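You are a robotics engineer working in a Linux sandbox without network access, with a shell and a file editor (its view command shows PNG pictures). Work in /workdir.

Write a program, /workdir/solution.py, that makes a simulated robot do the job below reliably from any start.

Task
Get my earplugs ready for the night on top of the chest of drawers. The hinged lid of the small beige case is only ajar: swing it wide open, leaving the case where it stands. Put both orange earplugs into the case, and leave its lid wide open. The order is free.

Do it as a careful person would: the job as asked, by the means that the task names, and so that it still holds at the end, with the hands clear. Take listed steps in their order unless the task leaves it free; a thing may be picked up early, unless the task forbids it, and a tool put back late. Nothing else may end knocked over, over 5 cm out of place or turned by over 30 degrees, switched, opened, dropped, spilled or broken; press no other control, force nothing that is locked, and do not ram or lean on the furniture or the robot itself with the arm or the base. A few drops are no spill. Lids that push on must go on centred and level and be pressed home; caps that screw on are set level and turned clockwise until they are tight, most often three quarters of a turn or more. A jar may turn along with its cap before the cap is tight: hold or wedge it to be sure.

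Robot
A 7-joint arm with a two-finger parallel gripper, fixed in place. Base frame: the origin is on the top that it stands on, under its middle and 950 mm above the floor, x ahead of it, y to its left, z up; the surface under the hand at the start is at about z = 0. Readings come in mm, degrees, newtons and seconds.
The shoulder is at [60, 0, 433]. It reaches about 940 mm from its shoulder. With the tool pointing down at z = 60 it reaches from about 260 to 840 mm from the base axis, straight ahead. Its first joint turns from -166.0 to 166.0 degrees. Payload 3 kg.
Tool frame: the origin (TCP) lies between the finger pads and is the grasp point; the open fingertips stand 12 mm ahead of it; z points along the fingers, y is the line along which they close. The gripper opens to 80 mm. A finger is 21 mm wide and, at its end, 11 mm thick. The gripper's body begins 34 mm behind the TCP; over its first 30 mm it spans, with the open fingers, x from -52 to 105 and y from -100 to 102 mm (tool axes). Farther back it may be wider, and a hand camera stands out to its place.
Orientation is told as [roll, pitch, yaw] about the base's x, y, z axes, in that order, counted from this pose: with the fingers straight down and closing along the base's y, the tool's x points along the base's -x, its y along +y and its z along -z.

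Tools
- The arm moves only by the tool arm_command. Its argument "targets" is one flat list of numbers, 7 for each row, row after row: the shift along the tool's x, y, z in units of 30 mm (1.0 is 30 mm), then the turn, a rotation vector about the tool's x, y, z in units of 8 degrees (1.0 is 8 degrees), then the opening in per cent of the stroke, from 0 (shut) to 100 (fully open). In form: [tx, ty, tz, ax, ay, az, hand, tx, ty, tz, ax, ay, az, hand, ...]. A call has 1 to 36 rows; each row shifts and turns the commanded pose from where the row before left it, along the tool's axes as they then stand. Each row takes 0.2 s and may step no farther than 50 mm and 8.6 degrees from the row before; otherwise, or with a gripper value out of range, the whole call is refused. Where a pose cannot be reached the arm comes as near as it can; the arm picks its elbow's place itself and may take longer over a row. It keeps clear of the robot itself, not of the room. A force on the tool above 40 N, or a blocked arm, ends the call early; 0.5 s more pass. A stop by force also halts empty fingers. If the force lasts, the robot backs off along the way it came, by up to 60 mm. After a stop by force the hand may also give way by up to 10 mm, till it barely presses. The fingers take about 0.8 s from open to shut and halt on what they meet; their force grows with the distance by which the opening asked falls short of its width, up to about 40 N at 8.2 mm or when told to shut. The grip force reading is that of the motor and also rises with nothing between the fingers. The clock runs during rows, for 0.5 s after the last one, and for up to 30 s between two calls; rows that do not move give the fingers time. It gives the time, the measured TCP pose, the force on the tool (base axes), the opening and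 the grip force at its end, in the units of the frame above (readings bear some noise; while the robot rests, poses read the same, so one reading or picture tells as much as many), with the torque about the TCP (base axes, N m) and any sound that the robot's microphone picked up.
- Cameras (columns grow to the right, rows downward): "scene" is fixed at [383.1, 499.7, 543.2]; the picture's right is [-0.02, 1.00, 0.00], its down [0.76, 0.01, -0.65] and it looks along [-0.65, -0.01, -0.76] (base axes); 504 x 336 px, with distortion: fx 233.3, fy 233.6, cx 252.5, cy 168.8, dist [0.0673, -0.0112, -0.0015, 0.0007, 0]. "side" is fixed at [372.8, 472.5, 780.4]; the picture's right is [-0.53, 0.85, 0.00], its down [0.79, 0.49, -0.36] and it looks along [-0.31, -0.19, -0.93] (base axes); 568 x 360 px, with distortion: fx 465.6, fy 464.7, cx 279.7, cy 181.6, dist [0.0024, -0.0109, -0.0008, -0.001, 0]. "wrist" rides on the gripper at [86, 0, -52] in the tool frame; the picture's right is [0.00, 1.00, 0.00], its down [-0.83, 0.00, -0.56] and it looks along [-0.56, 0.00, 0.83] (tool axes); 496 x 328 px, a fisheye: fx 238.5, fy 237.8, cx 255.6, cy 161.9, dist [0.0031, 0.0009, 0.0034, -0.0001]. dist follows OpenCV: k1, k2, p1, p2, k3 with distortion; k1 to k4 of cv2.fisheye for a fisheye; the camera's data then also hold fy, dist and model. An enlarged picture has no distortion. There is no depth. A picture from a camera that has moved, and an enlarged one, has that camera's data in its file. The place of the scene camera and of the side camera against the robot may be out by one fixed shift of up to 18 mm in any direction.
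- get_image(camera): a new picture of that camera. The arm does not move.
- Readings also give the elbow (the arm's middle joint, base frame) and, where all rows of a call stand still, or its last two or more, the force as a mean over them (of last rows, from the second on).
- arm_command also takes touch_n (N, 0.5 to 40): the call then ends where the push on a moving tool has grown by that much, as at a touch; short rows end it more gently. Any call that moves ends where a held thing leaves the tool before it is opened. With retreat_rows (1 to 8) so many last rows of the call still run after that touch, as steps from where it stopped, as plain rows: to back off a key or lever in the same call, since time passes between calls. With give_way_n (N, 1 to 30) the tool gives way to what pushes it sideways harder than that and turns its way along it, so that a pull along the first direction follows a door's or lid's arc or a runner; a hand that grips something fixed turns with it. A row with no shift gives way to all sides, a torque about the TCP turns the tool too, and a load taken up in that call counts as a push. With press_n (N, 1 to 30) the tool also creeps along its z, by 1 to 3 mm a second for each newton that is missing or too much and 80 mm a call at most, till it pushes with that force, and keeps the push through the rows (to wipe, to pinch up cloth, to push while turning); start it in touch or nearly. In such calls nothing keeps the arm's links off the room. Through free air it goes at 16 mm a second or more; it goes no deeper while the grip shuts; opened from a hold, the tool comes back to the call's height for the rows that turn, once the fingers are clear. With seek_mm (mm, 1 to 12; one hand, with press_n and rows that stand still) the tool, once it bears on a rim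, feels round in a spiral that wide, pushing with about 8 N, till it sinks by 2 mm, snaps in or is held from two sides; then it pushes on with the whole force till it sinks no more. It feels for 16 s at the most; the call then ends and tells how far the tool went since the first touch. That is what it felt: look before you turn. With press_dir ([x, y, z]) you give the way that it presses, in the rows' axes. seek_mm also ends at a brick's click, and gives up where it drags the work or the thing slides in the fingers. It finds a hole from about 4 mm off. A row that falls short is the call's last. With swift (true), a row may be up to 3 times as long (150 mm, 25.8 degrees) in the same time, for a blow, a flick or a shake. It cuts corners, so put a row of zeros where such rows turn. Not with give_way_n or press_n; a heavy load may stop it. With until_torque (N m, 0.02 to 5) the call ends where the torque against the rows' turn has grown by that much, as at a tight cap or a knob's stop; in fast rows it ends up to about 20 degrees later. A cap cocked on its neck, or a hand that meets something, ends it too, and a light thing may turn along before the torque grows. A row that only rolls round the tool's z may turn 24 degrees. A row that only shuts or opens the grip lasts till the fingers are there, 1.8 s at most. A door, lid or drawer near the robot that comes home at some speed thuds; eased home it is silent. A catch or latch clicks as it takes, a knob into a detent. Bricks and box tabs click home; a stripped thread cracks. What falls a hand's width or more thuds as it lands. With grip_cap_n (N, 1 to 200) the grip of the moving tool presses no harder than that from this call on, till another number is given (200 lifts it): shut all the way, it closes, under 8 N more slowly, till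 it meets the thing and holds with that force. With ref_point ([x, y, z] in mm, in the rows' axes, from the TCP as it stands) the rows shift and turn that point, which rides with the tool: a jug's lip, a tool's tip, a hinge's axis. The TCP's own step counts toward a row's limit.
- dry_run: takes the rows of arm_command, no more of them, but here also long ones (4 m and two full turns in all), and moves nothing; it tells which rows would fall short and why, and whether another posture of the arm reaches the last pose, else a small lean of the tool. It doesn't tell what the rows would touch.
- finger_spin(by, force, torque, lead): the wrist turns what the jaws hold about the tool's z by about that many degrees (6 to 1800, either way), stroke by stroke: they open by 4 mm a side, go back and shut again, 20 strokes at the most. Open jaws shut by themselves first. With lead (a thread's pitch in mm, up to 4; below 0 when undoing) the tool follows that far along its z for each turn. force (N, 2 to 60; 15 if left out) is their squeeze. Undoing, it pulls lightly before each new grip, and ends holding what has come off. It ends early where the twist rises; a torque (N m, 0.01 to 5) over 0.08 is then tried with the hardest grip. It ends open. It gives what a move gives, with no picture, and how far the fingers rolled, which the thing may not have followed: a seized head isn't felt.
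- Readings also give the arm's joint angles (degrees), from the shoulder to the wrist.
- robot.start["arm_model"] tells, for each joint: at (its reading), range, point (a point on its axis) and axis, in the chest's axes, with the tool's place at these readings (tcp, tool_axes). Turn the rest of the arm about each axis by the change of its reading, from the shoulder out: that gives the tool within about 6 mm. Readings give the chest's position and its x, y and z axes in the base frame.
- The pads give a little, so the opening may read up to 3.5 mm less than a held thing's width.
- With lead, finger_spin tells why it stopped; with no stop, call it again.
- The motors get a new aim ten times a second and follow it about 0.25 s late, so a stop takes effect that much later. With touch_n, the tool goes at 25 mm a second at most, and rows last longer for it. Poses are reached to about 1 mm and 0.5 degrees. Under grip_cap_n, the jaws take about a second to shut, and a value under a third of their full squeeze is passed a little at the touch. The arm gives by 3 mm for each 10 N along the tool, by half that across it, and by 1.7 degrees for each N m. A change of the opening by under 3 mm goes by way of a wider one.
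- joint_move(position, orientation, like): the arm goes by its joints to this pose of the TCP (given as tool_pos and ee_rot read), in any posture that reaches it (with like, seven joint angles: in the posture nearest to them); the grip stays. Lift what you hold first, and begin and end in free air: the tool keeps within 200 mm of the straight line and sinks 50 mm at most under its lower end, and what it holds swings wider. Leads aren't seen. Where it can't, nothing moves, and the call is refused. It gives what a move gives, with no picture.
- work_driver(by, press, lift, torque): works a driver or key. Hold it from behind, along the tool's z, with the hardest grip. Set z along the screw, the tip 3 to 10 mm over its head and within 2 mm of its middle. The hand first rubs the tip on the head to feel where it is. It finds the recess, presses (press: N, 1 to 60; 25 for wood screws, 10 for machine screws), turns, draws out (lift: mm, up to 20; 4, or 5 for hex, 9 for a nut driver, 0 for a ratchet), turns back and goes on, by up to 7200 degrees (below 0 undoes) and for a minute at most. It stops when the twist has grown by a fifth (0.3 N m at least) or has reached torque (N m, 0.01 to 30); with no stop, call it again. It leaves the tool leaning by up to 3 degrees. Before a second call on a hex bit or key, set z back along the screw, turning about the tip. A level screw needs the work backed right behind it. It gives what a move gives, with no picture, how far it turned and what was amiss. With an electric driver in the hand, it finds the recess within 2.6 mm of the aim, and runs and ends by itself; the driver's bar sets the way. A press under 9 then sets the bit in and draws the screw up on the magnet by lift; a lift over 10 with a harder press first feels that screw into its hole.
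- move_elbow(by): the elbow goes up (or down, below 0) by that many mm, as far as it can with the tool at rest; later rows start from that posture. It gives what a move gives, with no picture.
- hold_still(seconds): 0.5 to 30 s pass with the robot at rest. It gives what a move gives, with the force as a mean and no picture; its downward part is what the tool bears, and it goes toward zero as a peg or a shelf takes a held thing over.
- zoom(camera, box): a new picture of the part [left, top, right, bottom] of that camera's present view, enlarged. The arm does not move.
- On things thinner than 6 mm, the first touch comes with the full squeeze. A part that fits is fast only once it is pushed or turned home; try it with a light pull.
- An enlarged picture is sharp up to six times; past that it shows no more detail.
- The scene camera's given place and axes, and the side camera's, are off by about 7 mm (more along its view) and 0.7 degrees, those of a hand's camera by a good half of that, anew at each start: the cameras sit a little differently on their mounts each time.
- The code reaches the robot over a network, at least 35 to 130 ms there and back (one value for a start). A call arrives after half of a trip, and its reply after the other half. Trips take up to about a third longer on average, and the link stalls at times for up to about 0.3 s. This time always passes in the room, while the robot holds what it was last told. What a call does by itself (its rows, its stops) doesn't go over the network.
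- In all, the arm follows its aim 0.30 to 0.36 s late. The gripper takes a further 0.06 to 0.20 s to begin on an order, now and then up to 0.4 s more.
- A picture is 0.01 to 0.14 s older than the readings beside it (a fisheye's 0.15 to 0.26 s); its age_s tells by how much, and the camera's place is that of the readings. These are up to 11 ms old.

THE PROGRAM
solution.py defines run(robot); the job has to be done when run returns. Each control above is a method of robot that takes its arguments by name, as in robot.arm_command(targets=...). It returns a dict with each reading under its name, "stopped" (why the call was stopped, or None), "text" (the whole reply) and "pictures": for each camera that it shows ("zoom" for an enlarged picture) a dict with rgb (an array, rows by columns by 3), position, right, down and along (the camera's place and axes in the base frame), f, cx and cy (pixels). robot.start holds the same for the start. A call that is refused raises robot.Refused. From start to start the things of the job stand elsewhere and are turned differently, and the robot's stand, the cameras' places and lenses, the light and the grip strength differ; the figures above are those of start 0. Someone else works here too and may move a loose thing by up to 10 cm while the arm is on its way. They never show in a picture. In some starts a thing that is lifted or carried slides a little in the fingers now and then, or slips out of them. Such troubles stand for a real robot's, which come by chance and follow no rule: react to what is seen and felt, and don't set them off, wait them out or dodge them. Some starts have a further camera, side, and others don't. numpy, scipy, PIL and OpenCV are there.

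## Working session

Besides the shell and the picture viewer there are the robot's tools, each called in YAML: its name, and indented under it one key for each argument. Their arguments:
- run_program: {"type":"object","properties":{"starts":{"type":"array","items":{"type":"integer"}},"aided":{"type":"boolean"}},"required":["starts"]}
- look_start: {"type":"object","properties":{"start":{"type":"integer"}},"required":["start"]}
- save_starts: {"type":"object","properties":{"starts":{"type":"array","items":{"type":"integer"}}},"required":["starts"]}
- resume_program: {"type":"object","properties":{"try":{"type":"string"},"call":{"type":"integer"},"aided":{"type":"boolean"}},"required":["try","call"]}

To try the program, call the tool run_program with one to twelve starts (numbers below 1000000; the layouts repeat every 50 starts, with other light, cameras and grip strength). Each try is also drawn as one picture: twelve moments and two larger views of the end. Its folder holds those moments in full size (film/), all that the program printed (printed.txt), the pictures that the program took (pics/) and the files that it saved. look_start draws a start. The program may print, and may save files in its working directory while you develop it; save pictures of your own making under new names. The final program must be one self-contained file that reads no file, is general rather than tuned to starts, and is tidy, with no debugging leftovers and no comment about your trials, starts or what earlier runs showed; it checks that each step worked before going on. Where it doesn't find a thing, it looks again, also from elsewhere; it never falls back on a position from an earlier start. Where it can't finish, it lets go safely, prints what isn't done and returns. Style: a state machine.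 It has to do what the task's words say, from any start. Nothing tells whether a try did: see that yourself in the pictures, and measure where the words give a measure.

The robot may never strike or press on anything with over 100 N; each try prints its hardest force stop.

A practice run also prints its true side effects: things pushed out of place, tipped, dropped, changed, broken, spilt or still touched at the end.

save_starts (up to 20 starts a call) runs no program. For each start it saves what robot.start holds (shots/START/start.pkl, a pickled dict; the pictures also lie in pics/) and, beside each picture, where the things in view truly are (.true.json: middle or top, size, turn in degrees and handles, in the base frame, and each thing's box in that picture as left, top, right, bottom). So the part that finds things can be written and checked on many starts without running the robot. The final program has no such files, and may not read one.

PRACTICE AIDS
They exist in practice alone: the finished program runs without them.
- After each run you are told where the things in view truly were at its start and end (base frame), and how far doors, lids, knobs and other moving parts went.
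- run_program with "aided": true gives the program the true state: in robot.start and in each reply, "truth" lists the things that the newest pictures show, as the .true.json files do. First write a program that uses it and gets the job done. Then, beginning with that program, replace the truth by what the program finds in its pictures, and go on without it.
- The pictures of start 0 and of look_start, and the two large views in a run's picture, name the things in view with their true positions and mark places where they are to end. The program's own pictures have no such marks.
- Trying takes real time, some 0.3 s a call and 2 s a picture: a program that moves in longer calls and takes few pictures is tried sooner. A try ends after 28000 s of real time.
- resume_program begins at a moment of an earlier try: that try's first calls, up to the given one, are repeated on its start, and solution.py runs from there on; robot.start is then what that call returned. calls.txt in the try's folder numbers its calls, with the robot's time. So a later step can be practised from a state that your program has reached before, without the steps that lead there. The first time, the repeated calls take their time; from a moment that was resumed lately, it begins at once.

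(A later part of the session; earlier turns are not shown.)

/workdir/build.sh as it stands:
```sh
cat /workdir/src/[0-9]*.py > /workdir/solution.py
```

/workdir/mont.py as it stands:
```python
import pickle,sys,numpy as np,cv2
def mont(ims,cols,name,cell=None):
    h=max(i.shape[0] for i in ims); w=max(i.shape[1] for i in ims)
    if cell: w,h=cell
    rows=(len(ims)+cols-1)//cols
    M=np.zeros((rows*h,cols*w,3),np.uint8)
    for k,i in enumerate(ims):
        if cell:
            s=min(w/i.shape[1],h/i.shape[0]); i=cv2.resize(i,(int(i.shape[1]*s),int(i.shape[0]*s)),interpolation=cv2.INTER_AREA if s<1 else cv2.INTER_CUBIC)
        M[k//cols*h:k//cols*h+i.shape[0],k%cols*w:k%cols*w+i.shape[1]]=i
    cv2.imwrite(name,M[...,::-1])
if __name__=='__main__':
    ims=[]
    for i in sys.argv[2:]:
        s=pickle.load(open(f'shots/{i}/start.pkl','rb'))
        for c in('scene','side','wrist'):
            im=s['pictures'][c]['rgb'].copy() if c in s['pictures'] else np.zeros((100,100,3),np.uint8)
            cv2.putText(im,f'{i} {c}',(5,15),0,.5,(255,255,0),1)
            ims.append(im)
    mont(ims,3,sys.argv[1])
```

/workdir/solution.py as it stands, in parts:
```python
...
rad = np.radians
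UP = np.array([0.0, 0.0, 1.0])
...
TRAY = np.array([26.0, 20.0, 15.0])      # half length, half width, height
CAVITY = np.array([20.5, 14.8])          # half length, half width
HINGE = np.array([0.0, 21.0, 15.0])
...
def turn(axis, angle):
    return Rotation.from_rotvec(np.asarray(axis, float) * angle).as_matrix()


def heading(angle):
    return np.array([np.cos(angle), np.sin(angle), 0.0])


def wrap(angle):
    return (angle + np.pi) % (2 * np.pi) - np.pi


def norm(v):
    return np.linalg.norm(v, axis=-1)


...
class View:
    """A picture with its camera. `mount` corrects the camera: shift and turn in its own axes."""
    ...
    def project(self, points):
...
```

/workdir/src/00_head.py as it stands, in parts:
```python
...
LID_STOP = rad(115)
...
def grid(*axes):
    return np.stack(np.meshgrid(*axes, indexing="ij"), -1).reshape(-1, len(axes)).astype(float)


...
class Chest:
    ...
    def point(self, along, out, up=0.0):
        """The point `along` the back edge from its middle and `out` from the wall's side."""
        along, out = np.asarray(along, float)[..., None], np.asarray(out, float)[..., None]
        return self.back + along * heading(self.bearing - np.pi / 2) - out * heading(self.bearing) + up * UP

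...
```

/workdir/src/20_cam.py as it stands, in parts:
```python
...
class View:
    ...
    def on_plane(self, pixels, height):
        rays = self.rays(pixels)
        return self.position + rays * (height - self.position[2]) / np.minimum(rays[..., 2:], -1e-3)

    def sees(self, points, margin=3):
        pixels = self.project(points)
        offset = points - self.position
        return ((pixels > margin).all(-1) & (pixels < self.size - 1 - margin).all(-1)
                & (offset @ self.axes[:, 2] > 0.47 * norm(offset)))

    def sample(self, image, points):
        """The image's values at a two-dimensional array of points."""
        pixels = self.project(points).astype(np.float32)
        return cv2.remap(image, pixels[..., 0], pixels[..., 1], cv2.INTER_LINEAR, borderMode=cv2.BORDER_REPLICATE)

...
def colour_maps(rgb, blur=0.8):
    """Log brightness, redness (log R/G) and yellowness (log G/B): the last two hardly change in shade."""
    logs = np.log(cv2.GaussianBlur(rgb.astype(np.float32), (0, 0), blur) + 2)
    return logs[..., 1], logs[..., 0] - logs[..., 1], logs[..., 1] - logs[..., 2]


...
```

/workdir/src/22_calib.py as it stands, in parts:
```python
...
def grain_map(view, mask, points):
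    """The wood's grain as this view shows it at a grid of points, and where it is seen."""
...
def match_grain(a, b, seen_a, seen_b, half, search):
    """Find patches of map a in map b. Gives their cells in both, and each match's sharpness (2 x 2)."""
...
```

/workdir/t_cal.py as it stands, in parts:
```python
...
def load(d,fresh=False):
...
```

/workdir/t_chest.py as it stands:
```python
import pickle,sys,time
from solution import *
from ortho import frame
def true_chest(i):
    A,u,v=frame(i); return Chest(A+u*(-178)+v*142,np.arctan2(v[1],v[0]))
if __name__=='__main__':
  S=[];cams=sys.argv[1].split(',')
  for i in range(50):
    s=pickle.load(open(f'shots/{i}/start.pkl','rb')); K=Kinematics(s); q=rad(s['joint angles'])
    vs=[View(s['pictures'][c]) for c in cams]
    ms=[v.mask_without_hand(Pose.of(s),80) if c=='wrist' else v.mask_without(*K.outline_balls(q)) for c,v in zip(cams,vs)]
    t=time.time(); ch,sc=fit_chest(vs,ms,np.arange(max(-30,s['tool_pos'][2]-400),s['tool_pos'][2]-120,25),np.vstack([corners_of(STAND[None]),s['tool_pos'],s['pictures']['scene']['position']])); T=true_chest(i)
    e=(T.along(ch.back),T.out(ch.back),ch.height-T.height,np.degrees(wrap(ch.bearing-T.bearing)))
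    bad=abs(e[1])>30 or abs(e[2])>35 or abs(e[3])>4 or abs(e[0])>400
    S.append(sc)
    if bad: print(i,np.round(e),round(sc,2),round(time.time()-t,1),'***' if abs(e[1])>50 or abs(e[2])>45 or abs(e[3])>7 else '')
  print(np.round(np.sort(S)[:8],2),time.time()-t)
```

View /workdir/v/a.png

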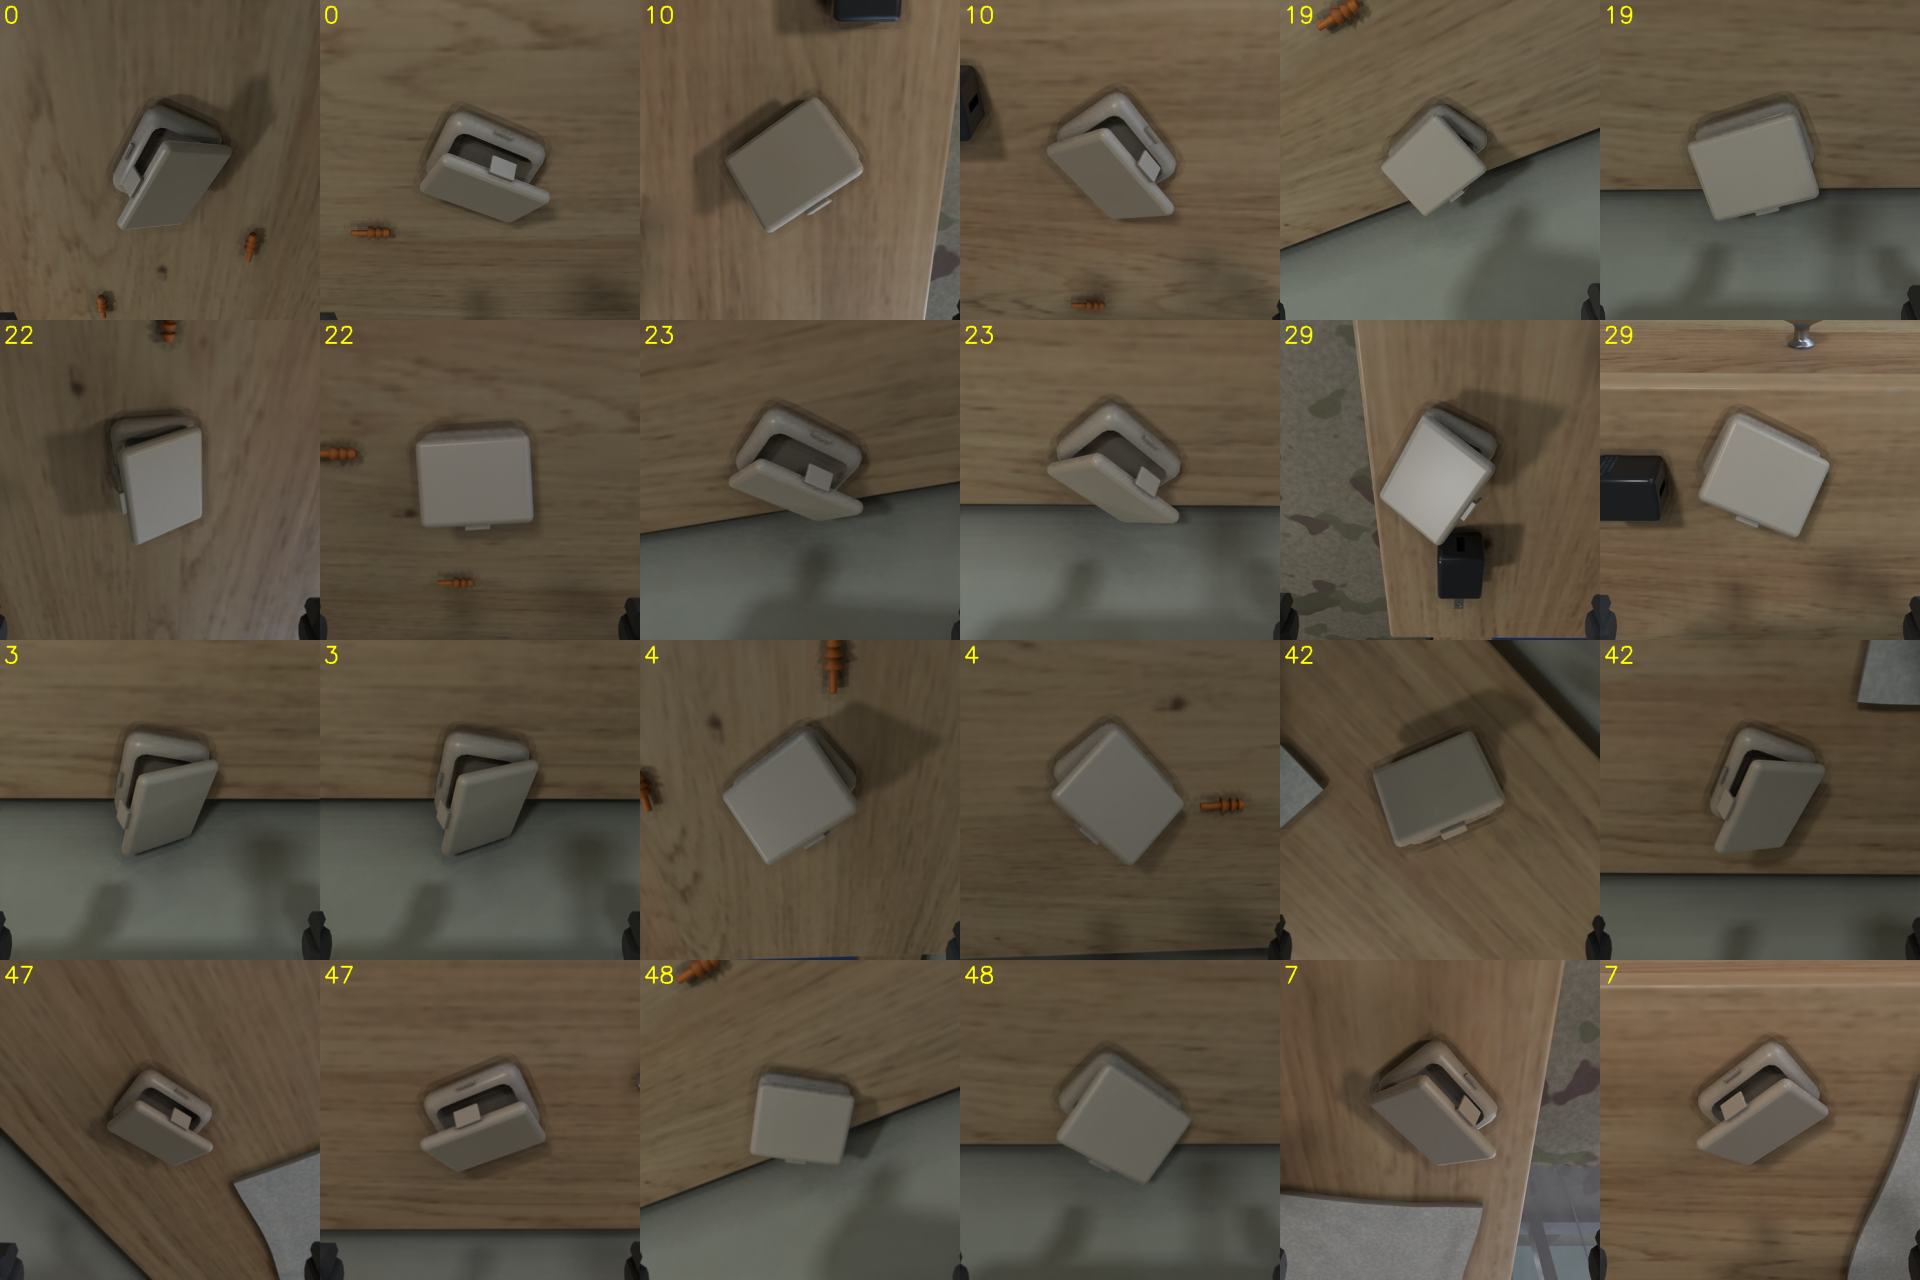

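```bash
cd /workdir; cat > src/24_case.py <<'EOF'
# ---------------------------------------------------------------- the case

@dataclass
class Case:
    place: np.ndarray     # the middle of its underside
    yaw: float
    lid: float

    @property
    def axes(self):
        return turn(UP, self.yaw)

    @property
    def lid_axes(self):
        return self.axes @ turn([-1, 0, 0], self.lid)

    @property
    def hinge(self):
        return self.place + self.axes @ HINGE

    def to_tray(self, points):
        return (points - self.place) @ self.axes

    def to_lid(self, points):
        return (points - self.hinge) @ self.lid_axes

    def shift_from(self, other):
        """How far its corners lie from those of the other estimate."""
        return norm(self.place - other.place) + 30 * abs(wrap(self.yaw - other.yaw))


def outline(on_lid, centre, half, corner, rounding, up, inward=False):
    """Points along one edge of a rounded slab: on the lid?, rounding, place, and the two faces' normals."""
    rows = []
    for k in range(4):
        normal, side = heading(k * np.pi / 2), heading((k + 1) * np.pi / 2)
        deep, wide = half[k % 2] - corner, half[1 - k % 2] - corner
        count = max(1, round(wide / 2.5))
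        spots = [(normal * deep + side * wide * (2 * n + 1 - count) / count, normal) for n in range(count)]
        spots.append((normal * deep + side * wide, heading((k + 0.5) * np.pi / 2)))
        rows += [[on_lid, rounding, *(centre + spot + out * (corner - rounding) - up * rounding * UP),
                  *(-out if inward else out), *(up * UP)] for spot, out in spots]
    return np.array(rows)


TRAY_BOX = np.array([[0, 0, TRAY[2] / 2], [*TRAY[:2], TRAY[2] / 2]])
LID_BOX = np.array([[0, -21, 2.75], [26, 20, 2.75]])       # from the hinge, in the lid's axes
TAB_BOX = np.array([[0, -42, -3], [6, 1, 5]])
CASE_EDGES = np.vstack([
    outline(0, np.zeros(3), TRAY, 7, 3, -1),
    outline(0, TRAY[2] * UP, TRAY, 7, 2, 1),
    outline(0, TRAY[2] * UP, CAVITY, 4, 0, 1, inward=True),
    outline(1, LID_BOX[0] * [1, 1, 0], LID_BOX[1], 3, 1.5, -1),
    outline(1, LID_BOX[0] * [1, 1, 2], LID_BOX[1], 3, 1.5, 1),
])


def ray_meets(origin, direction, box):
    """Whether rays pass through a box ahead of their origins."""
    near = (box[0] - origin) / (direction + 1e-9)
    span = (box[1] - 0.7) / np.abs(direction + 1e-9)
    return (near + span).min(-1) > np.maximum((near - span).max(-1), 0)


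def case_edges(guesses, height, eye):
    """The edges of cases (x, y, yaw, lid) seen from `eye`: points, directions across them, seen?, outer?"""
    x, y, yaw, lid = guesses.T
    tray = Rotation.from_rotvec(yaw[:, None] * UP)
    frames = [tray.as_matrix(), (tray * Rotation.from_rotvec(lid[:, None] * [-1, 0, 0])).as_matrix()]
    place = np.column_stack([x, y, np.full(len(x), height)])
    origins = [place, place + frames[0] @ HINGE]
    eyes = [np.einsum("ni,nij->nj", eye - origin, frame)[:, None] for origin, frame in zip(origins, frames)]
    parts = []
    for part, other, box in ((0, 1, LID_BOX), (1, 0, TRAY_BOX)):
        edges = CASE_EDGES[CASE_EDGES[:, 0] == part]
        rounding, spot, side, face = edges[:, 1:2], edges[:, 2:5], edges[:, 5:8], edges[:, 8:]
        a, b = (((eyes[part] - spot) * normal).sum(-1, keepdims=True) for normal in (side, face))
        a, b = a / np.hypot(a, b), b / np.hypot(a, b)
        outer = a * b < 0
        across = (b * side - a * face) * np.sign(b)
        points = spot + rounding * np.where(outer, across, (side + face) / np.sqrt(2))
        back = frames[part].transpose(0, 2, 1)
        points = points @ back + origins[part][:, None]
        local = (points - origins[other][:, None]) @ frames[other]
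        seen = (np.maximum(a, b) > 0)[..., 0] & ~ray_meets(local, eyes[other] - local, box)
        parts.append((points, across @ back, seen, outer[..., 0] & ~ray_meets(local, local - eyes[other], box)))
    return [np.concatenate(pair, 1) for pair in zip(*parts)]


EOF
sh build.sh
cat > t_case.py <<'EOF'
import pickle,glob,sys,time
from solution import *
from t_cal import load
from mont import mont
def true_case(tr,z):
    c=[t for t in tr if t['name']=='beige earplug case'][0]; l=[t for t in tr if t['name']=='earplug case lid'][0]
    return Case(np.array([*c['centre'][:2],z]),rad(c['yaw']),rad(l['now']))
def draw(v,c,s=2):
    im=cv2.resize(v.rgb,None,fx=s,fy=s,interpolation=cv2.INTER_CUBIC); im=np.clip(im*(130/np.median(im[...,0])),0,255).astype(np.uint8)
    P,A,S,O=[x[0] for x in case_edges(np.array([[*c.place[:2],c.yaw,c.lid]]),c.place[2],v.position)]
    for p,o in zip(v.project(P[S]),O[S]): cv2.circle(im,tuple(int(round(x)) for x in (p+.5)*s-.5),2,(255,0,0) if o else (0,255,0),-1)
    u=((v.project(c.place+[0,0,18])+.5)*s).astype(int); h=int(45*v.focal[0]/norm(c.place-v.position)*s)
    return im[max(0,u[1]-h):u[1]+h,max(0,u[0]-h):u[0]+h]
if __name__=='__main__':
    ims=[]
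    for i in (0,10,22,23,7,29):
        o,i,mount,ch,views,masks=load(f'runs/011_start{i}')
        for x in o['case']:
            v=View(x[0],mount); ims.append(draw(v,true_case(x[2],ch.height)))
    mont(ims,4,'v/a.png',cell=(480,480))
EOF
python3 t_case.py
```

```text
(no output)
```

View /workdir/v/a.png

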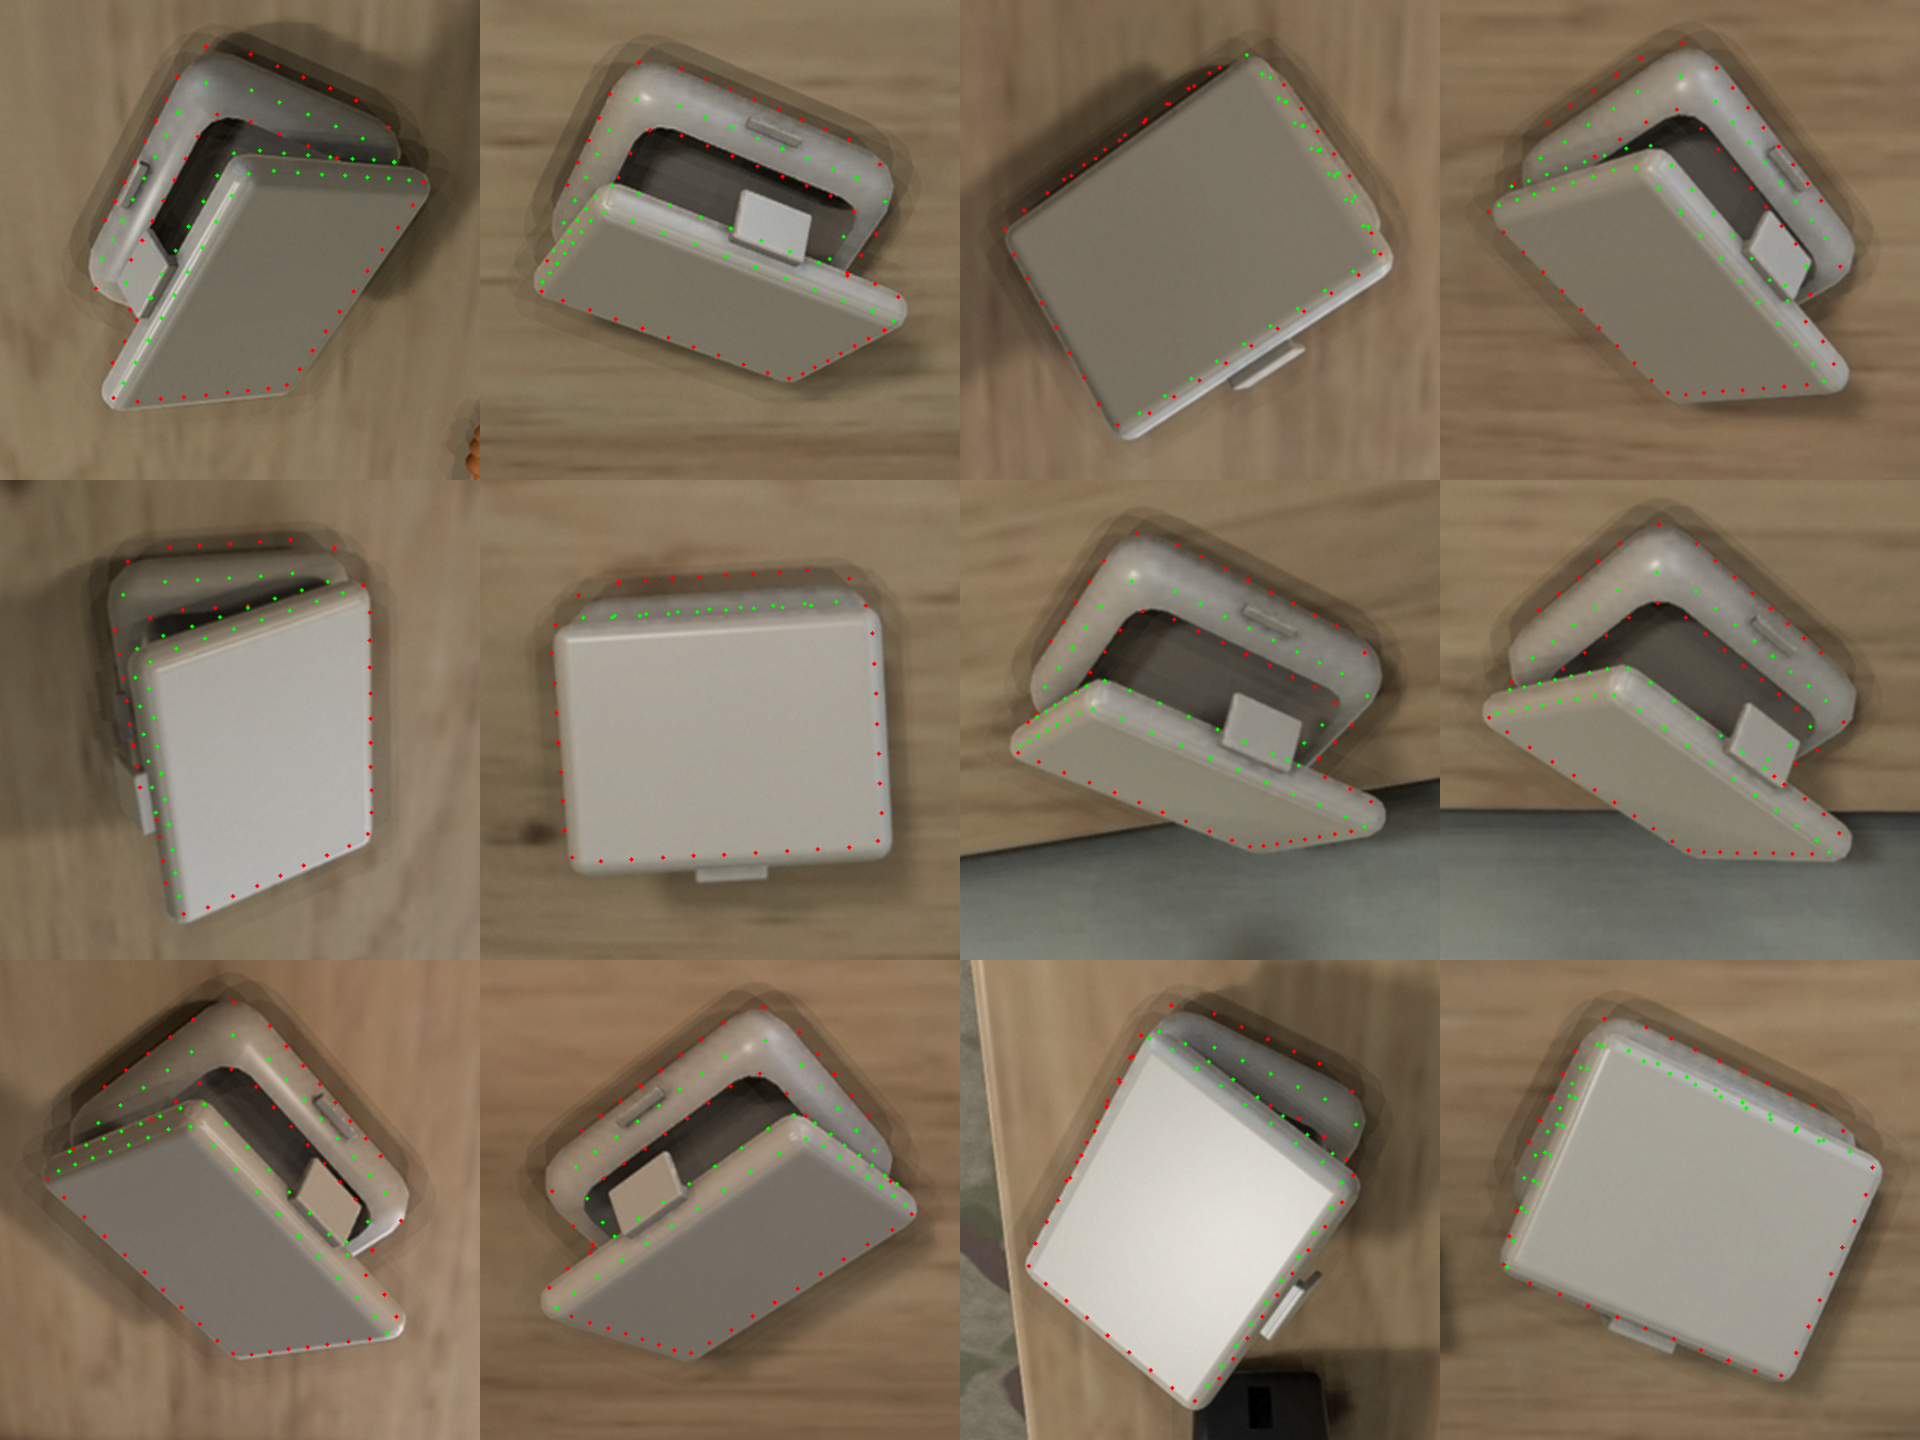

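```bash
cd /workdir; python3 - <<'EOF'
s=open('src/24_case.py').read()
i=s.index('def case_edges')
s=s[:i]+'''def case_edges(guesses, height, eye):
    """The edges of cases (x, y, yaw, lid) that `eye` sees: points, directions across them, weights, on the outline?"""
    x, y, yaw, lid = guesses.T
    tray = Rotation.from_rotvec(yaw[:, None] * UP)
    frames = [tray.as_matrix(), (tray * Rotation.from_rotvec(lid[:, None] * [-1, 0, 0])).as_matrix()]
    place = np.column_stack([x, y, np.full(len(x), height)])
    origins = [place, place + frames[0] @ HINGE]
    eyes = [np.einsum("ni,nij->nj", eye - origin, frame)[:, None] for origin, frame in zip(origins, frames)]
    parts = []
    for part, other, box in ((0, 1, LID_BOX), (1, 0, TRAY_BOX)):
        edges = CASE_EDGES[CASE_EDGES[:, 0] == part]
        rounding, spot, side, face = edges[:, 1:2], edges[:, 2:5], edges[:, 5:8], edges[:, 8:]
        sight = eyes[part] - spot
        a, b = ((sight * normal).sum(-1, keepdims=True) for normal in (side, face))
        across = (b * side - a * face) * np.sign(b) / np.hypot(a, b)
        back = frames[part].transpose(0, 2, 1)
        points = (spot + rounding * across) @ back + origins[part][:, None]
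        local = (points - origins[other][:, None]) @ frames[other]
        seen = np.where(rounding > 0, a * b < 0, b > 0)[..., 0] & ~ray_meets(local, eyes[other] - local, box)
        outer = (rounding[:, 0] > 0) & ~ray_meets(local, local - eyes[other], box)
        parts.append((points, across @ back, seen * np.hypot(a, b)[..., 0] / norm(sight), outer))
    return [np.concatenate(pair, 1) for pair in zip(*parts)]


def edge_support(views, images, guesses, height, blur):
    """How well the pictures bear out the edges of each guess, from about -1 (not at all) to 1."""
    total = 0
    for view, image in zip(views, images):
        points, across, weight, outer = case_edges(guesses, height, view.position)
        inside, outside = (view.sample(image, points + side * blur * across) for side in (-1, 1))
        light, red, yellow, _ = np.moveaxis(outside - inside, -1, 0)
        # The top is browner than the case; other things behind it merely differ.
        tint = np.hypot(red, yellow) * np.where(red + yellow > 0, 1, 0.5)
        strength = np.where(outer, np.hypot(tint / 0.05, light / 0.25), np.abs(light) / 0.15)
        weight = weight * inside[..., 3] * view.sees(points)
        total = total + (weight * (strength - 0.8) / (strength + 0.8)).sum(1)
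    return total / (35 * len(views))


def fit_case(views, masks, guesses, height, steps):
    """Improve on the best guesses (x, y, yaw, lid) by ever smaller random steps (mm). Gives a case and its support."""
    random = np.random.default_rng(0)
    for step in steps:
        blur = max(0.4, 0.7 * step)
        images = []
        for view, mask in zip(views, masks):
            scale = view.focal[0] / norm(view.position - [*guesses[0, :2], height])
            images.append(np.dstack([*colour_maps(view.rgb, max(0.5, 0.7 * blur * scale)), mask]))
            blur = max(blur, 0.8 / scale)
        for _ in range(2):
            support = np.concatenate([edge_support(views, images, part, height, blur)
                                      for part in np.array_split(guesses, 1 + len(guesses) // 1000)])
            guesses, kept = guesses[np.argsort(-support)], []
            while len(guesses) and len(kept) < (12 if step > 1 else 4):
                kept.append(guesses[0])
                guesses = guesses[norm((guesses - guesses[0]) * [1, 1, 25, 25]) > 2.5 * step]
            moves = random.normal(size=(len(kept), 40, 4)) * step / [1, 1, 25, 25] * (np.arange(40) > 0)[:, None]
            guesses = (np.array(kept)[:, None] + moves).reshape(-1, 4)
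            guesses[:, 3] = np.clip(guesses[:, 3], 0, LID_STOP + 0.1)
    x, y, yaw, lid = guesses[0]
    return Case(np.array([x, y, height]), wrap(yaw), lid), support.max()


'''
open('src/24_case.py','w').write(s)
s=open('t_case.py').read()
s=s.replace("zip(v.project(P[S]),O[S])","zip(v.project(P[S>0]),O[S>0])")
s=s[:s.index("if __name__")]+'''def err(c,t): return np.round([*t.to_tray(c.place)[:2],np.degrees(wrap(c.yaw-t.yaw)),np.degrees(c.lid-t.lid)],1)
if __name__=='__main__':
    ims=[]; rng=np.random.default_rng(1)
    for d in sorted(glob.glob('runs/011_start*')):
        o,i,mount,ch,views,masks=load(d)
        T=true_case(o['case'][0][2],ch.height)
        c0=T.place[:2]+rng.uniform(-6,6,2)
        G=grid(c0[0]+np.arange(-8,9,4),c0[1]+np.arange(-8,9,4),rad(np.arange(0,360,12)),rad([10,30,50,70,90,112]))
        t=time.time(); c,s=fit_case(views,masks,G,ch.height,(3,2,1.2,.7)); print(i,'survey',err(c,T),round(s,2),round(time.time()-t,1),end=' | ')
        for x in o['case']:
            v=View(x[0],mount); t=time.time()
            c,s=fit_case([v],[np.ones(v.rgb.shape[:2],np.float32)],G,ch.height,(3,2,1.2,.7,.4,.2)); print(err(c,T),round(s,2),round(time.time()-t,1),end=' | ')
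            ims.append(draw(v,c))
        print()
    mont(ims,6,'v/a.png',cell=(320,320))
'''
open('t_case.py','w').write(s)
EOF
sh build.sh; python3 t_case.py
```

```text
0 survey [ 1.4 -0.2 -0.6 -0.9] 0.55 8.4 | [ 0.8  0.6  0.3 -0.7] 0.37 2.0 | [ 0.3  0.1 -0.3  1.3] 0.55 1.7 | 
10 survey [-0.  -2.  -0.9 -0.8] 0.51 6.9 | [ 1.  -1.  -0.1  1.2] 0.34 1.7 | [-1.9 -0.5 -0.8 -0.1] 0.57 1.8 | 
19 survey [ 0.3 -0.5 -0.3  7.3] 0.57 7.2 | [ 0.5 -2.6 -1.6  2.9] 0.29 1.7 | [ 1.1 -3.2 -0.6  0.1] 0.28 1.7 | 
22 survey [ 0.7 -1.4 -0.6  6.3] 0.64 7.1 | [ 0.8 -0.4  0.3  3.2] 0.43 1.7 | [ 1.3 -3.1  0.  12.3] 0.41 1.7 | 
23 survey [-0.7 -0.7 -0.7  2.1] 0.41 7.4 | [ 0.1  1.2 -0.1 -1.7] 0.3 1.8 | [-0.1 -0.7  0.8  0.1] 0.11 1.8 | 
29 survey [ 1.9  0.7 -1.5  5.6] 0.76 6.9 | [-0.7 -0.2 -0.9  0.4] 0.59 1.6 | [ 0.3 -0.1 -0.7  5.8] 0.4 1.3 | 
3 survey [-1.   0.  -0.4 -1.4] 0.41 5.4 | [ 3.  -0.6  3.8 -2.4] 0.32 1.4 | [ 3.  -0.6  4.4 -2.6] 0.32 1.5 | 
4 survey [-0.9  0.7  1.7  6. ] 0.59 5.7 | [-1.2 -0.9  0.9  5.3] 0.3 1.4 | [ 0.5  0.7 -0.5  3.9] 0.27 1.4 | 
42 survey [-2.1  3.   0.8 -1.1] 0.56 5.4 | [  -1.4    4.1 -179.2  -21.1] 0.21 1.2 | [-0.8  2.8  0.8 -2. ] 0.37 1.3 | 
47 survey [-0.4  0.1 -1.4 -1.5] 0.65 5.2 | [-0.   0.3 -0.9 -0.3] 0.55 1.2 | [-0.4  1.   0.5  0.2] 0.5 1.2 | 
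48 survey [0.  1.  1.4 0.3] 0.38 5.2 | [-0.  -4.4  2.2 39.6] 0.2 1.4 | [ 1.5 -1.2  0.5  1.5] 0.19 1.3 | 
7 survey [-1.5 -0.5 -3.3 -5.6] 0.44 6.1 | [ 0.4 -0.1  0.1 -0.3] 0.45 1.3 | [0.3 0.3 1.2 0.2] 0.51 1.4 | 
```

```bash
cd /workdir; cat > t_dims.py <<'EOF'
import solution as S
from t_case import *
data=[]
for d in sorted(glob.glob('runs/011_start*')):
    o,i,mount,ch,views,masks=load(d)
    T=true_case(o['case'][0][2],ch.height)
    for x in o['case']:
        v=View(x[0],mount); data.append([i,v,np.dstack([*colour_maps(v.rgb,1.0),np.ones(v.rgb.shape[:2],np.float32)]),np.array([*T.place[:2],T.yaw,T.lid]),ch.height,T])
names='tx ty tc tb tt z0 z1 cx cy cz lx lf lb l0 l1 lc r0 r1'.split()
def setm(p):
    tx,ty,tc,tb,tt,z0,z1,cx,cy,cz,lx,lf,lb,l0,l1,lc,r0,r1=p
    S.CASE_EDGES=np.vstack([outline(0,z0*UP,[tx,ty],tc,tb,-1),outline(0,z1*UP,[tx,ty],tc,tt,1),outline(0,cz*UP,[cx,cy],4,0,1,True),
      outline(1,np.array([0,-(lf+lb)/2,l0]),[lx,(lf-lb)/2],lc,r0,-1),outline(1,np.array([0,-(lf+lb)/2,l1]),[lx,(lf-lb)/2],lc,r1,1)])
p=np.array([26,20,7,4,2,0,15,20.5,14.8,15,26.5,42,1,0,6,3,1.5,1.5])
def sc(bl): return np.mean([edge_support([v],[im],g[None],z,bl)[0] for i,v,im,g,z,T in data])
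G=grid(np.arange(-1,1.01,.25),np.arange(-1,1.01,.25),[0],[0])
for it,bl in enumerate((.9,.7,.5,.4,.4,.4)):
    for k in range(len(p)):
        if names[k] in('tc','z0'): continue
        c=[]
        for dd in (-.6,-.3,-.1,0,.1,.3,.6):
            q=p.copy(); q[k]+=dd; setm(q); c.append((sc(bl),dd))
        p[k]+=max(c)[1]
    setm(p)
    for d in data:
        g=G+d[3]; s=edge_support([d[1]],[d[2]],g,d[4],bl)-0.01*norm(g[:,:2]-d[5].place[:2])**2; d[3]=g[s.argmax()]
    print(round(sc(bl),3),dict(zip(names,p.round(1).tolist())))
print(np.round([d[5].to_tray(np.array([*d[3][:2],0]))[:2] for d in data],1).tolist())
mont([draw(d[1],Case(np.array([*d[3][:2],d[4]]),d[3][2],d[3][3])) for d in data[::2]],4,'v/a.png',cell=(480,480))
EOF
python3 t_dims.py
```

```text
0.824 {'tx': 25.9, 'ty': 19.9, 'tc': 7.0, 'tb': 4.6, 'tt': 1.4, 'z0': 0.0, 'z1': 15.6, 'cx': 20.8, 'cy': 15.4, 'cz': 15.0, 'lx': 26.8, 'lf': 41.9, 'lb': 0.4, 'l0': 0.6, 'l1': 6.1, 'lc': 3.0, 'r0': 2.1, 'r1': 1.6}
0.799 {'tx': 25.9, 'ty': 20.0, 'tc': 7.0, 'tb': 4.9, 'tt': 2.0, 'z0': 0.0, 'z1': 15.5, 'cx': 20.7, 'cy': 15.3, 'cz': 15.1, 'lx': 26.8, 'lf': 41.9, 'lb': 0.7, 'l0': 0.6, 'l1': 6.4, 'lc': 3.0, 'r0': 2.2, 'r1': 1.9}
0.686 {'tx': 26.0, 'ty': 20.3, 'tc': 7.0, 'tb': 5.2, 'tt': 2.6, 'z0': 0.0, 'z1': 15.5, 'cx': 20.6, 'cy': 15.3, 'cz': 15.4, 'lx': 26.8, 'lf': 41.9, 'lb': 0.6, 'l0': 0.5, 'l1': 6.5, 'lc': 3.0, 'r0': 2.3, 'r1': 1.9}
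0.589 {'tx': 26.1, 'ty': 20.4, 'tc': 7.0, 'tb': 5.5, 'tt': 3.2, 'z0': 0.0, 'z1': 15.2, 'cx': 20.6, 'cy': 15.3, 'cz': 15.5, 'lx': 26.8, 'lf': 41.9, 'lb': 0.5, 'l0': 0.5, 'l1': 6.5, 'lc': 3.0, 'r0': 2.2, 'r1': 1.9}
0.597 {'tx': 26.2, 'ty': 20.5, 'tc': 7.0, 'tb': 5.8, 'tt': 3.1, 'z0': 0.0, 'z1': 15.2, 'cx': 20.6, 'cy': 15.3, 'cz': 15.5, 'lx': 26.8, 'lf': 41.8, 'lb': 0.4, 'l0': 0.4, 'l1': 6.5, 'lc': 3.0, 'r0': 2.3, 'r1': 1.9}
0.618 {'tx': 26.3, 'ty': 20.8, 'tc': 7.0, 'tb': 6.4, 'tt': 3.7, 'z0': 0.0, 'z1': 15.1, 'cx': 20.6, 'cy': 15.3, 'cz': 15.5, 'lx': 26.8, 'lf': 41.8, 'lb': 0.4, 'l0': 0.4, 'l1': 6.5, 'lc': 3.0, 'r0': 2.3, 'r1': 1.9}
[[0.4, 0.4], [0.2, -0.3], [0.4, -1.5], [-1.5, -0.8], [0.4, -2.0], [0.9, -2.1], [1.0, -0.4], [0.9, -2.2], [0.0, -0.5], [0.0, -0.7], [-0.5, -0.6], [0.4, 0.4], [0.7, -0.9], [0.7, -0.9], [-0.7, -0.6], [-0.1, 0.5], [-0.4, 0.4], [-1.1, 1.8], [-0.1, -0.2], [-0.1, 0.3], [0.6, -1.5], [1.0, -0.6], [0.2, -0.5], [0.4, 0.0]]
```

View /workdir/v/a.png

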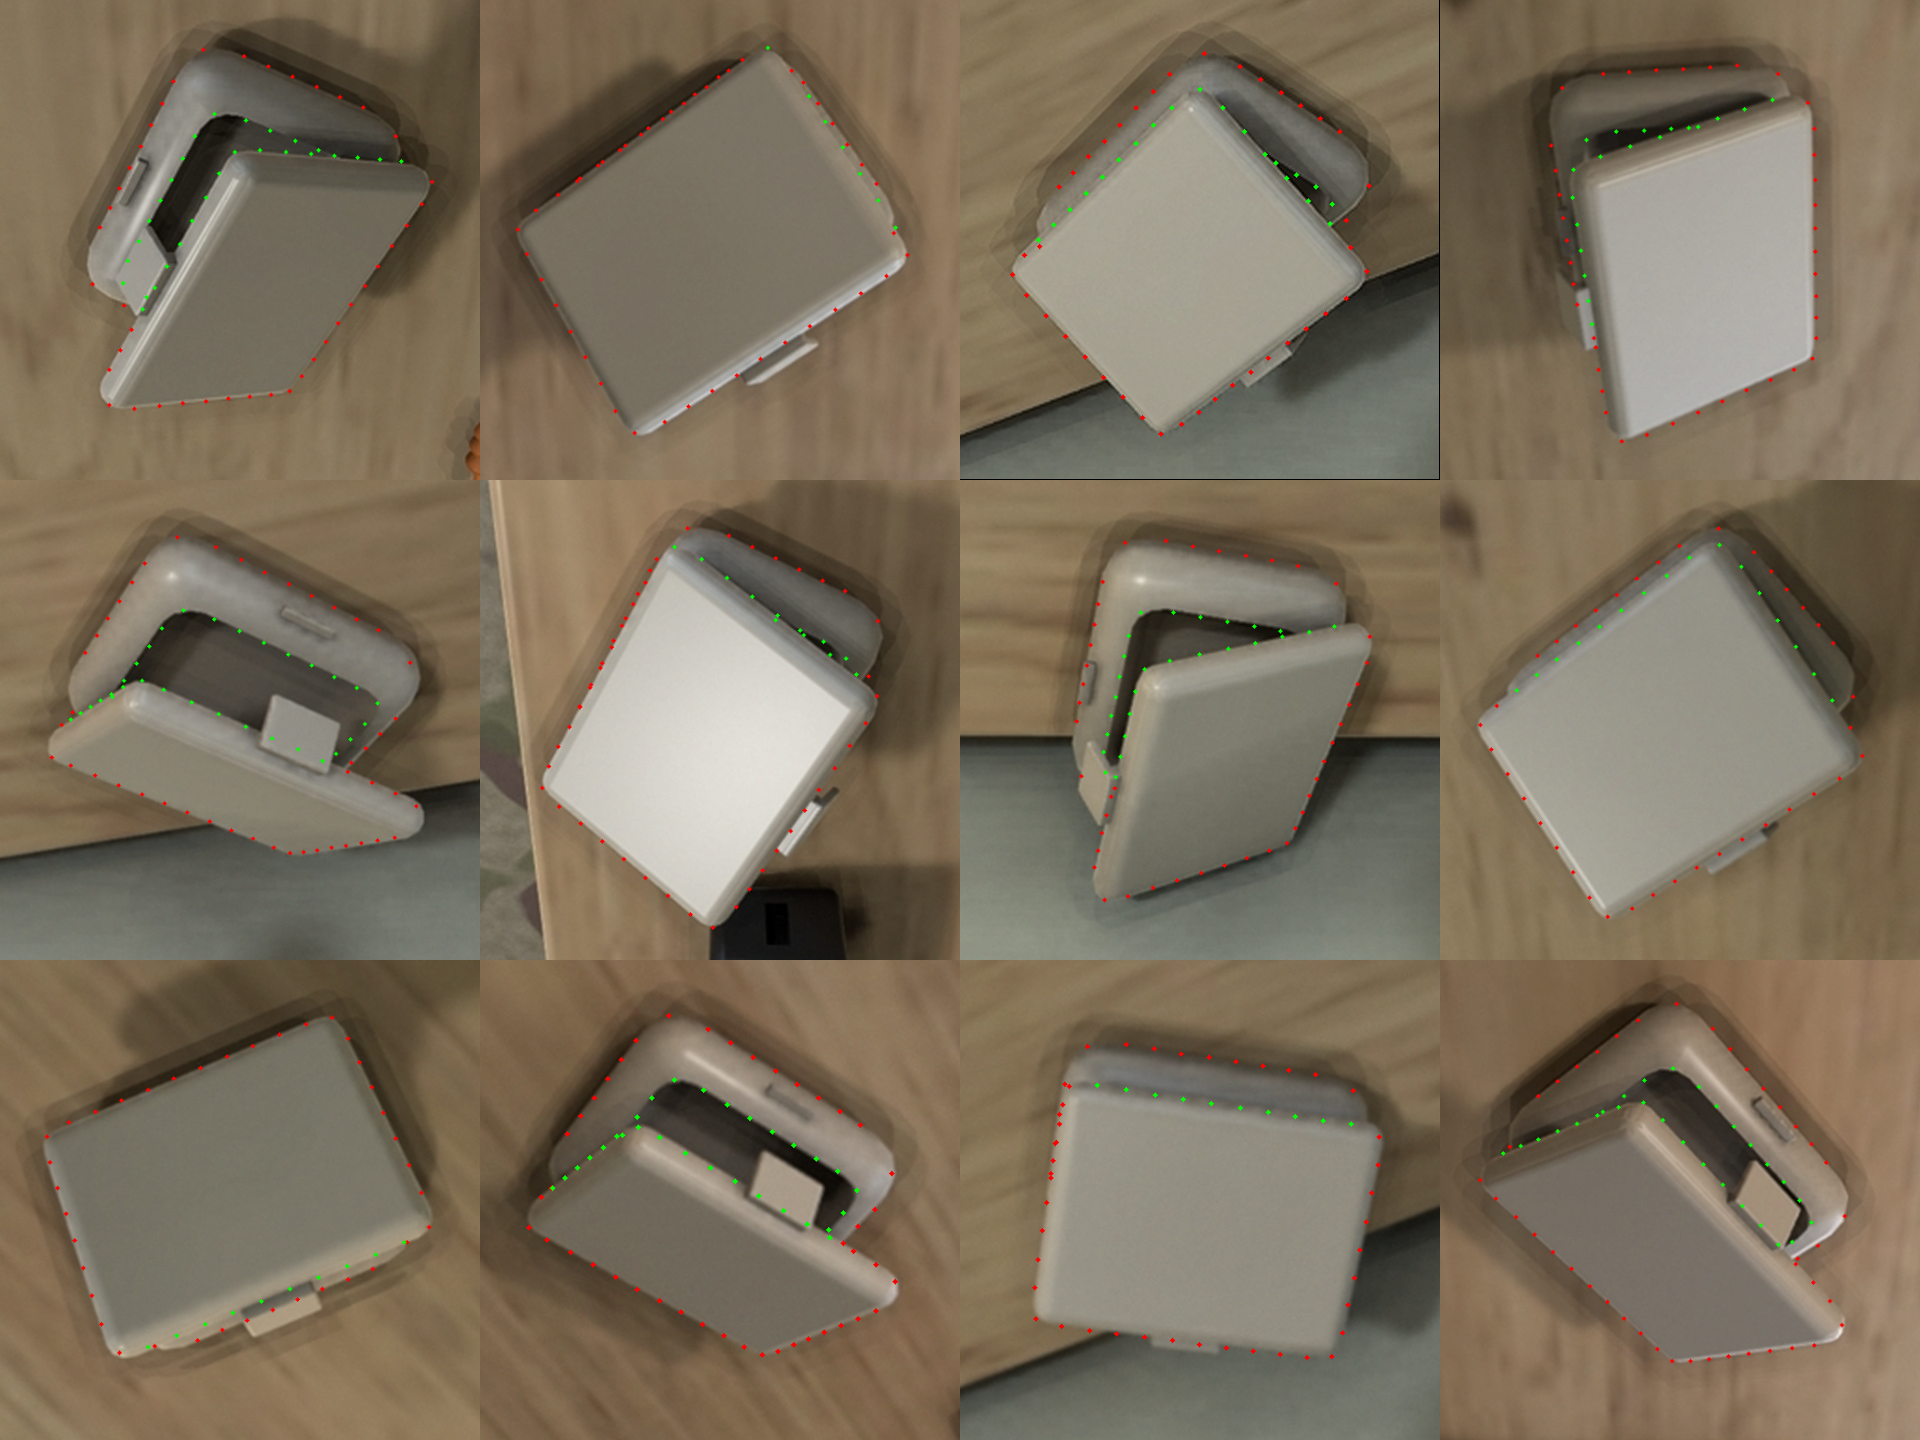

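```bash
cd /workdir; cat > t_cal2.py <<'EOF'
from t_case import *
def matches(views,masks,middle,cell=1.2,half=16,search=5):
    side=np.arange(-400,400,cell); corner=np.array([*(middle[:2]+side[0]),middle[2]])
    points=(grid(side-side[0],side-side[0],[0])+corner).reshape(len(side),len(side),3)
    maps=[grain_map(v,m,points) for v,m in zip(views,masks)]; pairs=[]
    for i,j in combinations(range(len(views)),2):
        f=match_grain(maps[i][0],maps[j][0],maps[i][1],maps[j][1],half,search)
        if f:
            a,b=(corner+cell*np.pad(c,((0,0),(0,1))) for c in f[:2]); pairs.append((i,j,views[i].project(a),views[j].project(b),f[2]))
    return pairs
np.set_printoptions(precision=2,suppress=True,linewidth=170)
if __name__=='__main__':
  for n in sys.argv[1:]:
    o,i,mount,ch,views,masks=load(f'runs/011_start{n}')
    zs=[x for x in o['case']+o['plug']]
    views=views+[View(x[0],mount) for x in zs]; masks=masks+[np.ones((496,496),np.float32)]*len(zs)
    pics=[v.picture for v in views]; pairs=matches(views,masks,ch.point(0,235)); N=len(pics)
    spread=np.array([3,3,3,.007,.007,.007])
    def gaps(x,intr,per):
        cams=[]
        for k,p in enumerate(pics):
            v=View(p,x[:6]+(x[10+6*k:16+6*k] if per else 0))
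            if intr and k<4: v.focal=v.focal*(1+x[7]/100); v.centre=v.centre+x[8:10]
            cams.append(v)
        return np.vstack([np.einsum("ni,nij->nj",(cams[i].on_plane(a,x[6])-cams[j].on_plane(b,x[6]))[:,:2],w) for i,j,a,b,w in pairs])
    for intr,per in((0,0),(1,0),(0,1),(1,1)):
        x0=np.array([*mount,ch.height,0,0,0]+[0]*6*N*per,float); sp=np.tile([.3,.3,.3,.002,.002,.002],N*per)
        x=least_squares(lambda x:np.concatenate([gaps(x,intr,per).ravel()/.3,.7*x[:6]/spread,x[7:10]*.1,x[10:]/sp]),x0,loss='cauchy',x_scale='jac').x
        print(n,intr,per,'res %.3f'%np.median(norm(gaps(x,intr,per))),x[:3],np.degrees(x[3:6]),'z %.2f'%x[6],x[7:10])
        if per and intr: print((x[10:].reshape(-1,6)*[1,1,1,57.3,57.3,57.3]))
EOF
python3 t_cal2.py 10 19 42
```

```text
10 0 0 res 0.239 [2.71 0.08 7.8 ] [ 0.44 -0.05  0.01] z 150.52 [0. 0. 0.]
10 1 0 res 0.242 [ 3.02 -0.08  6.17] [ 0.61 -0.23  0.13] z 150.23 [ 0.04 -0.53 -0.76]
10 0 1 res 0.154 [ 2.92 -0.35  9.45] [ 0.37  0.   -0.06] z 149.28 [-0.  0. -0.]
10 1 1 res 0.001 [ -0.09  -2.76 332.  ] [ 0.03 -0.   -0.  ] z 165.84 [0.82 0.07 1.3 ]
[[  -0.7    -0.2    69.27    0.     -0.     -0.  ]
 [  -0.01    0.06   30.32   -0.     -0.      0.  ]
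 [   0.42    0.09   -0.16   -0.      0.     -0.  ]
 [  -0.03   -0.02    0.16    0.      0.      0.  ]
 [-123.81  112.51  -98.72    0.      0.     -0.  ]
 [ 118.46  101.91  -69.76    0.     -0.     -0.  ]
 [ 106.63   75.77 -127.98   -0.     -0.      0.  ]]
19 0 0 res 0.246 [ 2.24 -0.44  0.39] [0.03 0.49 0.17] z -0.68 [0. 0. 0.]
19 1 0 res 0.208 [ 2.21 -0.82  1.83] [0.13 0.25 0.22] z -0.82 [ 0.17 -1.01 -0.61]
19 0 1 res 0.133 [1.69 0.67 0.29] [0.09 0.58 0.05] z 1.93 [-0. -0. -0.]
19 1 1 res 0.122 [1.73 0.4  1.05] [0.03 0.52 0.05] z 2.53 [ 0.58 -0.12 -0.06]
[[ 0.03 -0.11  0.01  0.14 -0.01  0.01]
 [ 0.11 -0.   -0.23  0.01 -0.07 -0.01]
 [-0.06  0.2   0.12 -0.09  0.12  0.01]
 [ 0.18  0.08  0.16 -0.06  0.08  0.01]
 [-1.57 -0.11  0.07  0.2   0.06 -0.03]
 [-0.04 -0.12 -1.34  0.27 -0.04  0.01]
 [-0.82  0.09 -0.1  -0.09 -0.21  0.01]]
42 0 0 res 0.229 [ 0.58  0.82 -1.36] [-0.67  0.16 -0.34] z 0.35 [0. 0. 0.]
42 1 0 res 0.212 [ 0.56  0.72 -0.74] [-0.54 -0.05 -0.31] z 0.33 [ 0.07 -0.87 -0.58]
42 0 1 res 0.000 [  0.48  -1.74 328.82] [-0. -0. -0.] z -4.39 [-0. -0.  0.]
42 1 1 res 0.144 [ 1.58  2.04 -1.03] [-0.76  0.03 -0.08] z 4.54 [0.53 0.03 0.05]
[[-0.13 -0.15  0.08  0.29  0.13  0.01]
 [ 0.15 -0.11 -0.62  0.17 -0.04  0.  ]
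 [ 0.12  0.87  0.59 -0.03  0.09 -0.  ]
 [-0.03  0.66 -0.03 -0.04  0.   -0.02]
 [ 0.01  0.14  0.09 -0.07 -0.01  0.01]
 [-3.62 -0.21 -0.34  0.05 -0.01 -0.02]
 [-1.48  0.05  0.01 -0.03 -0.1   0.02]]
```

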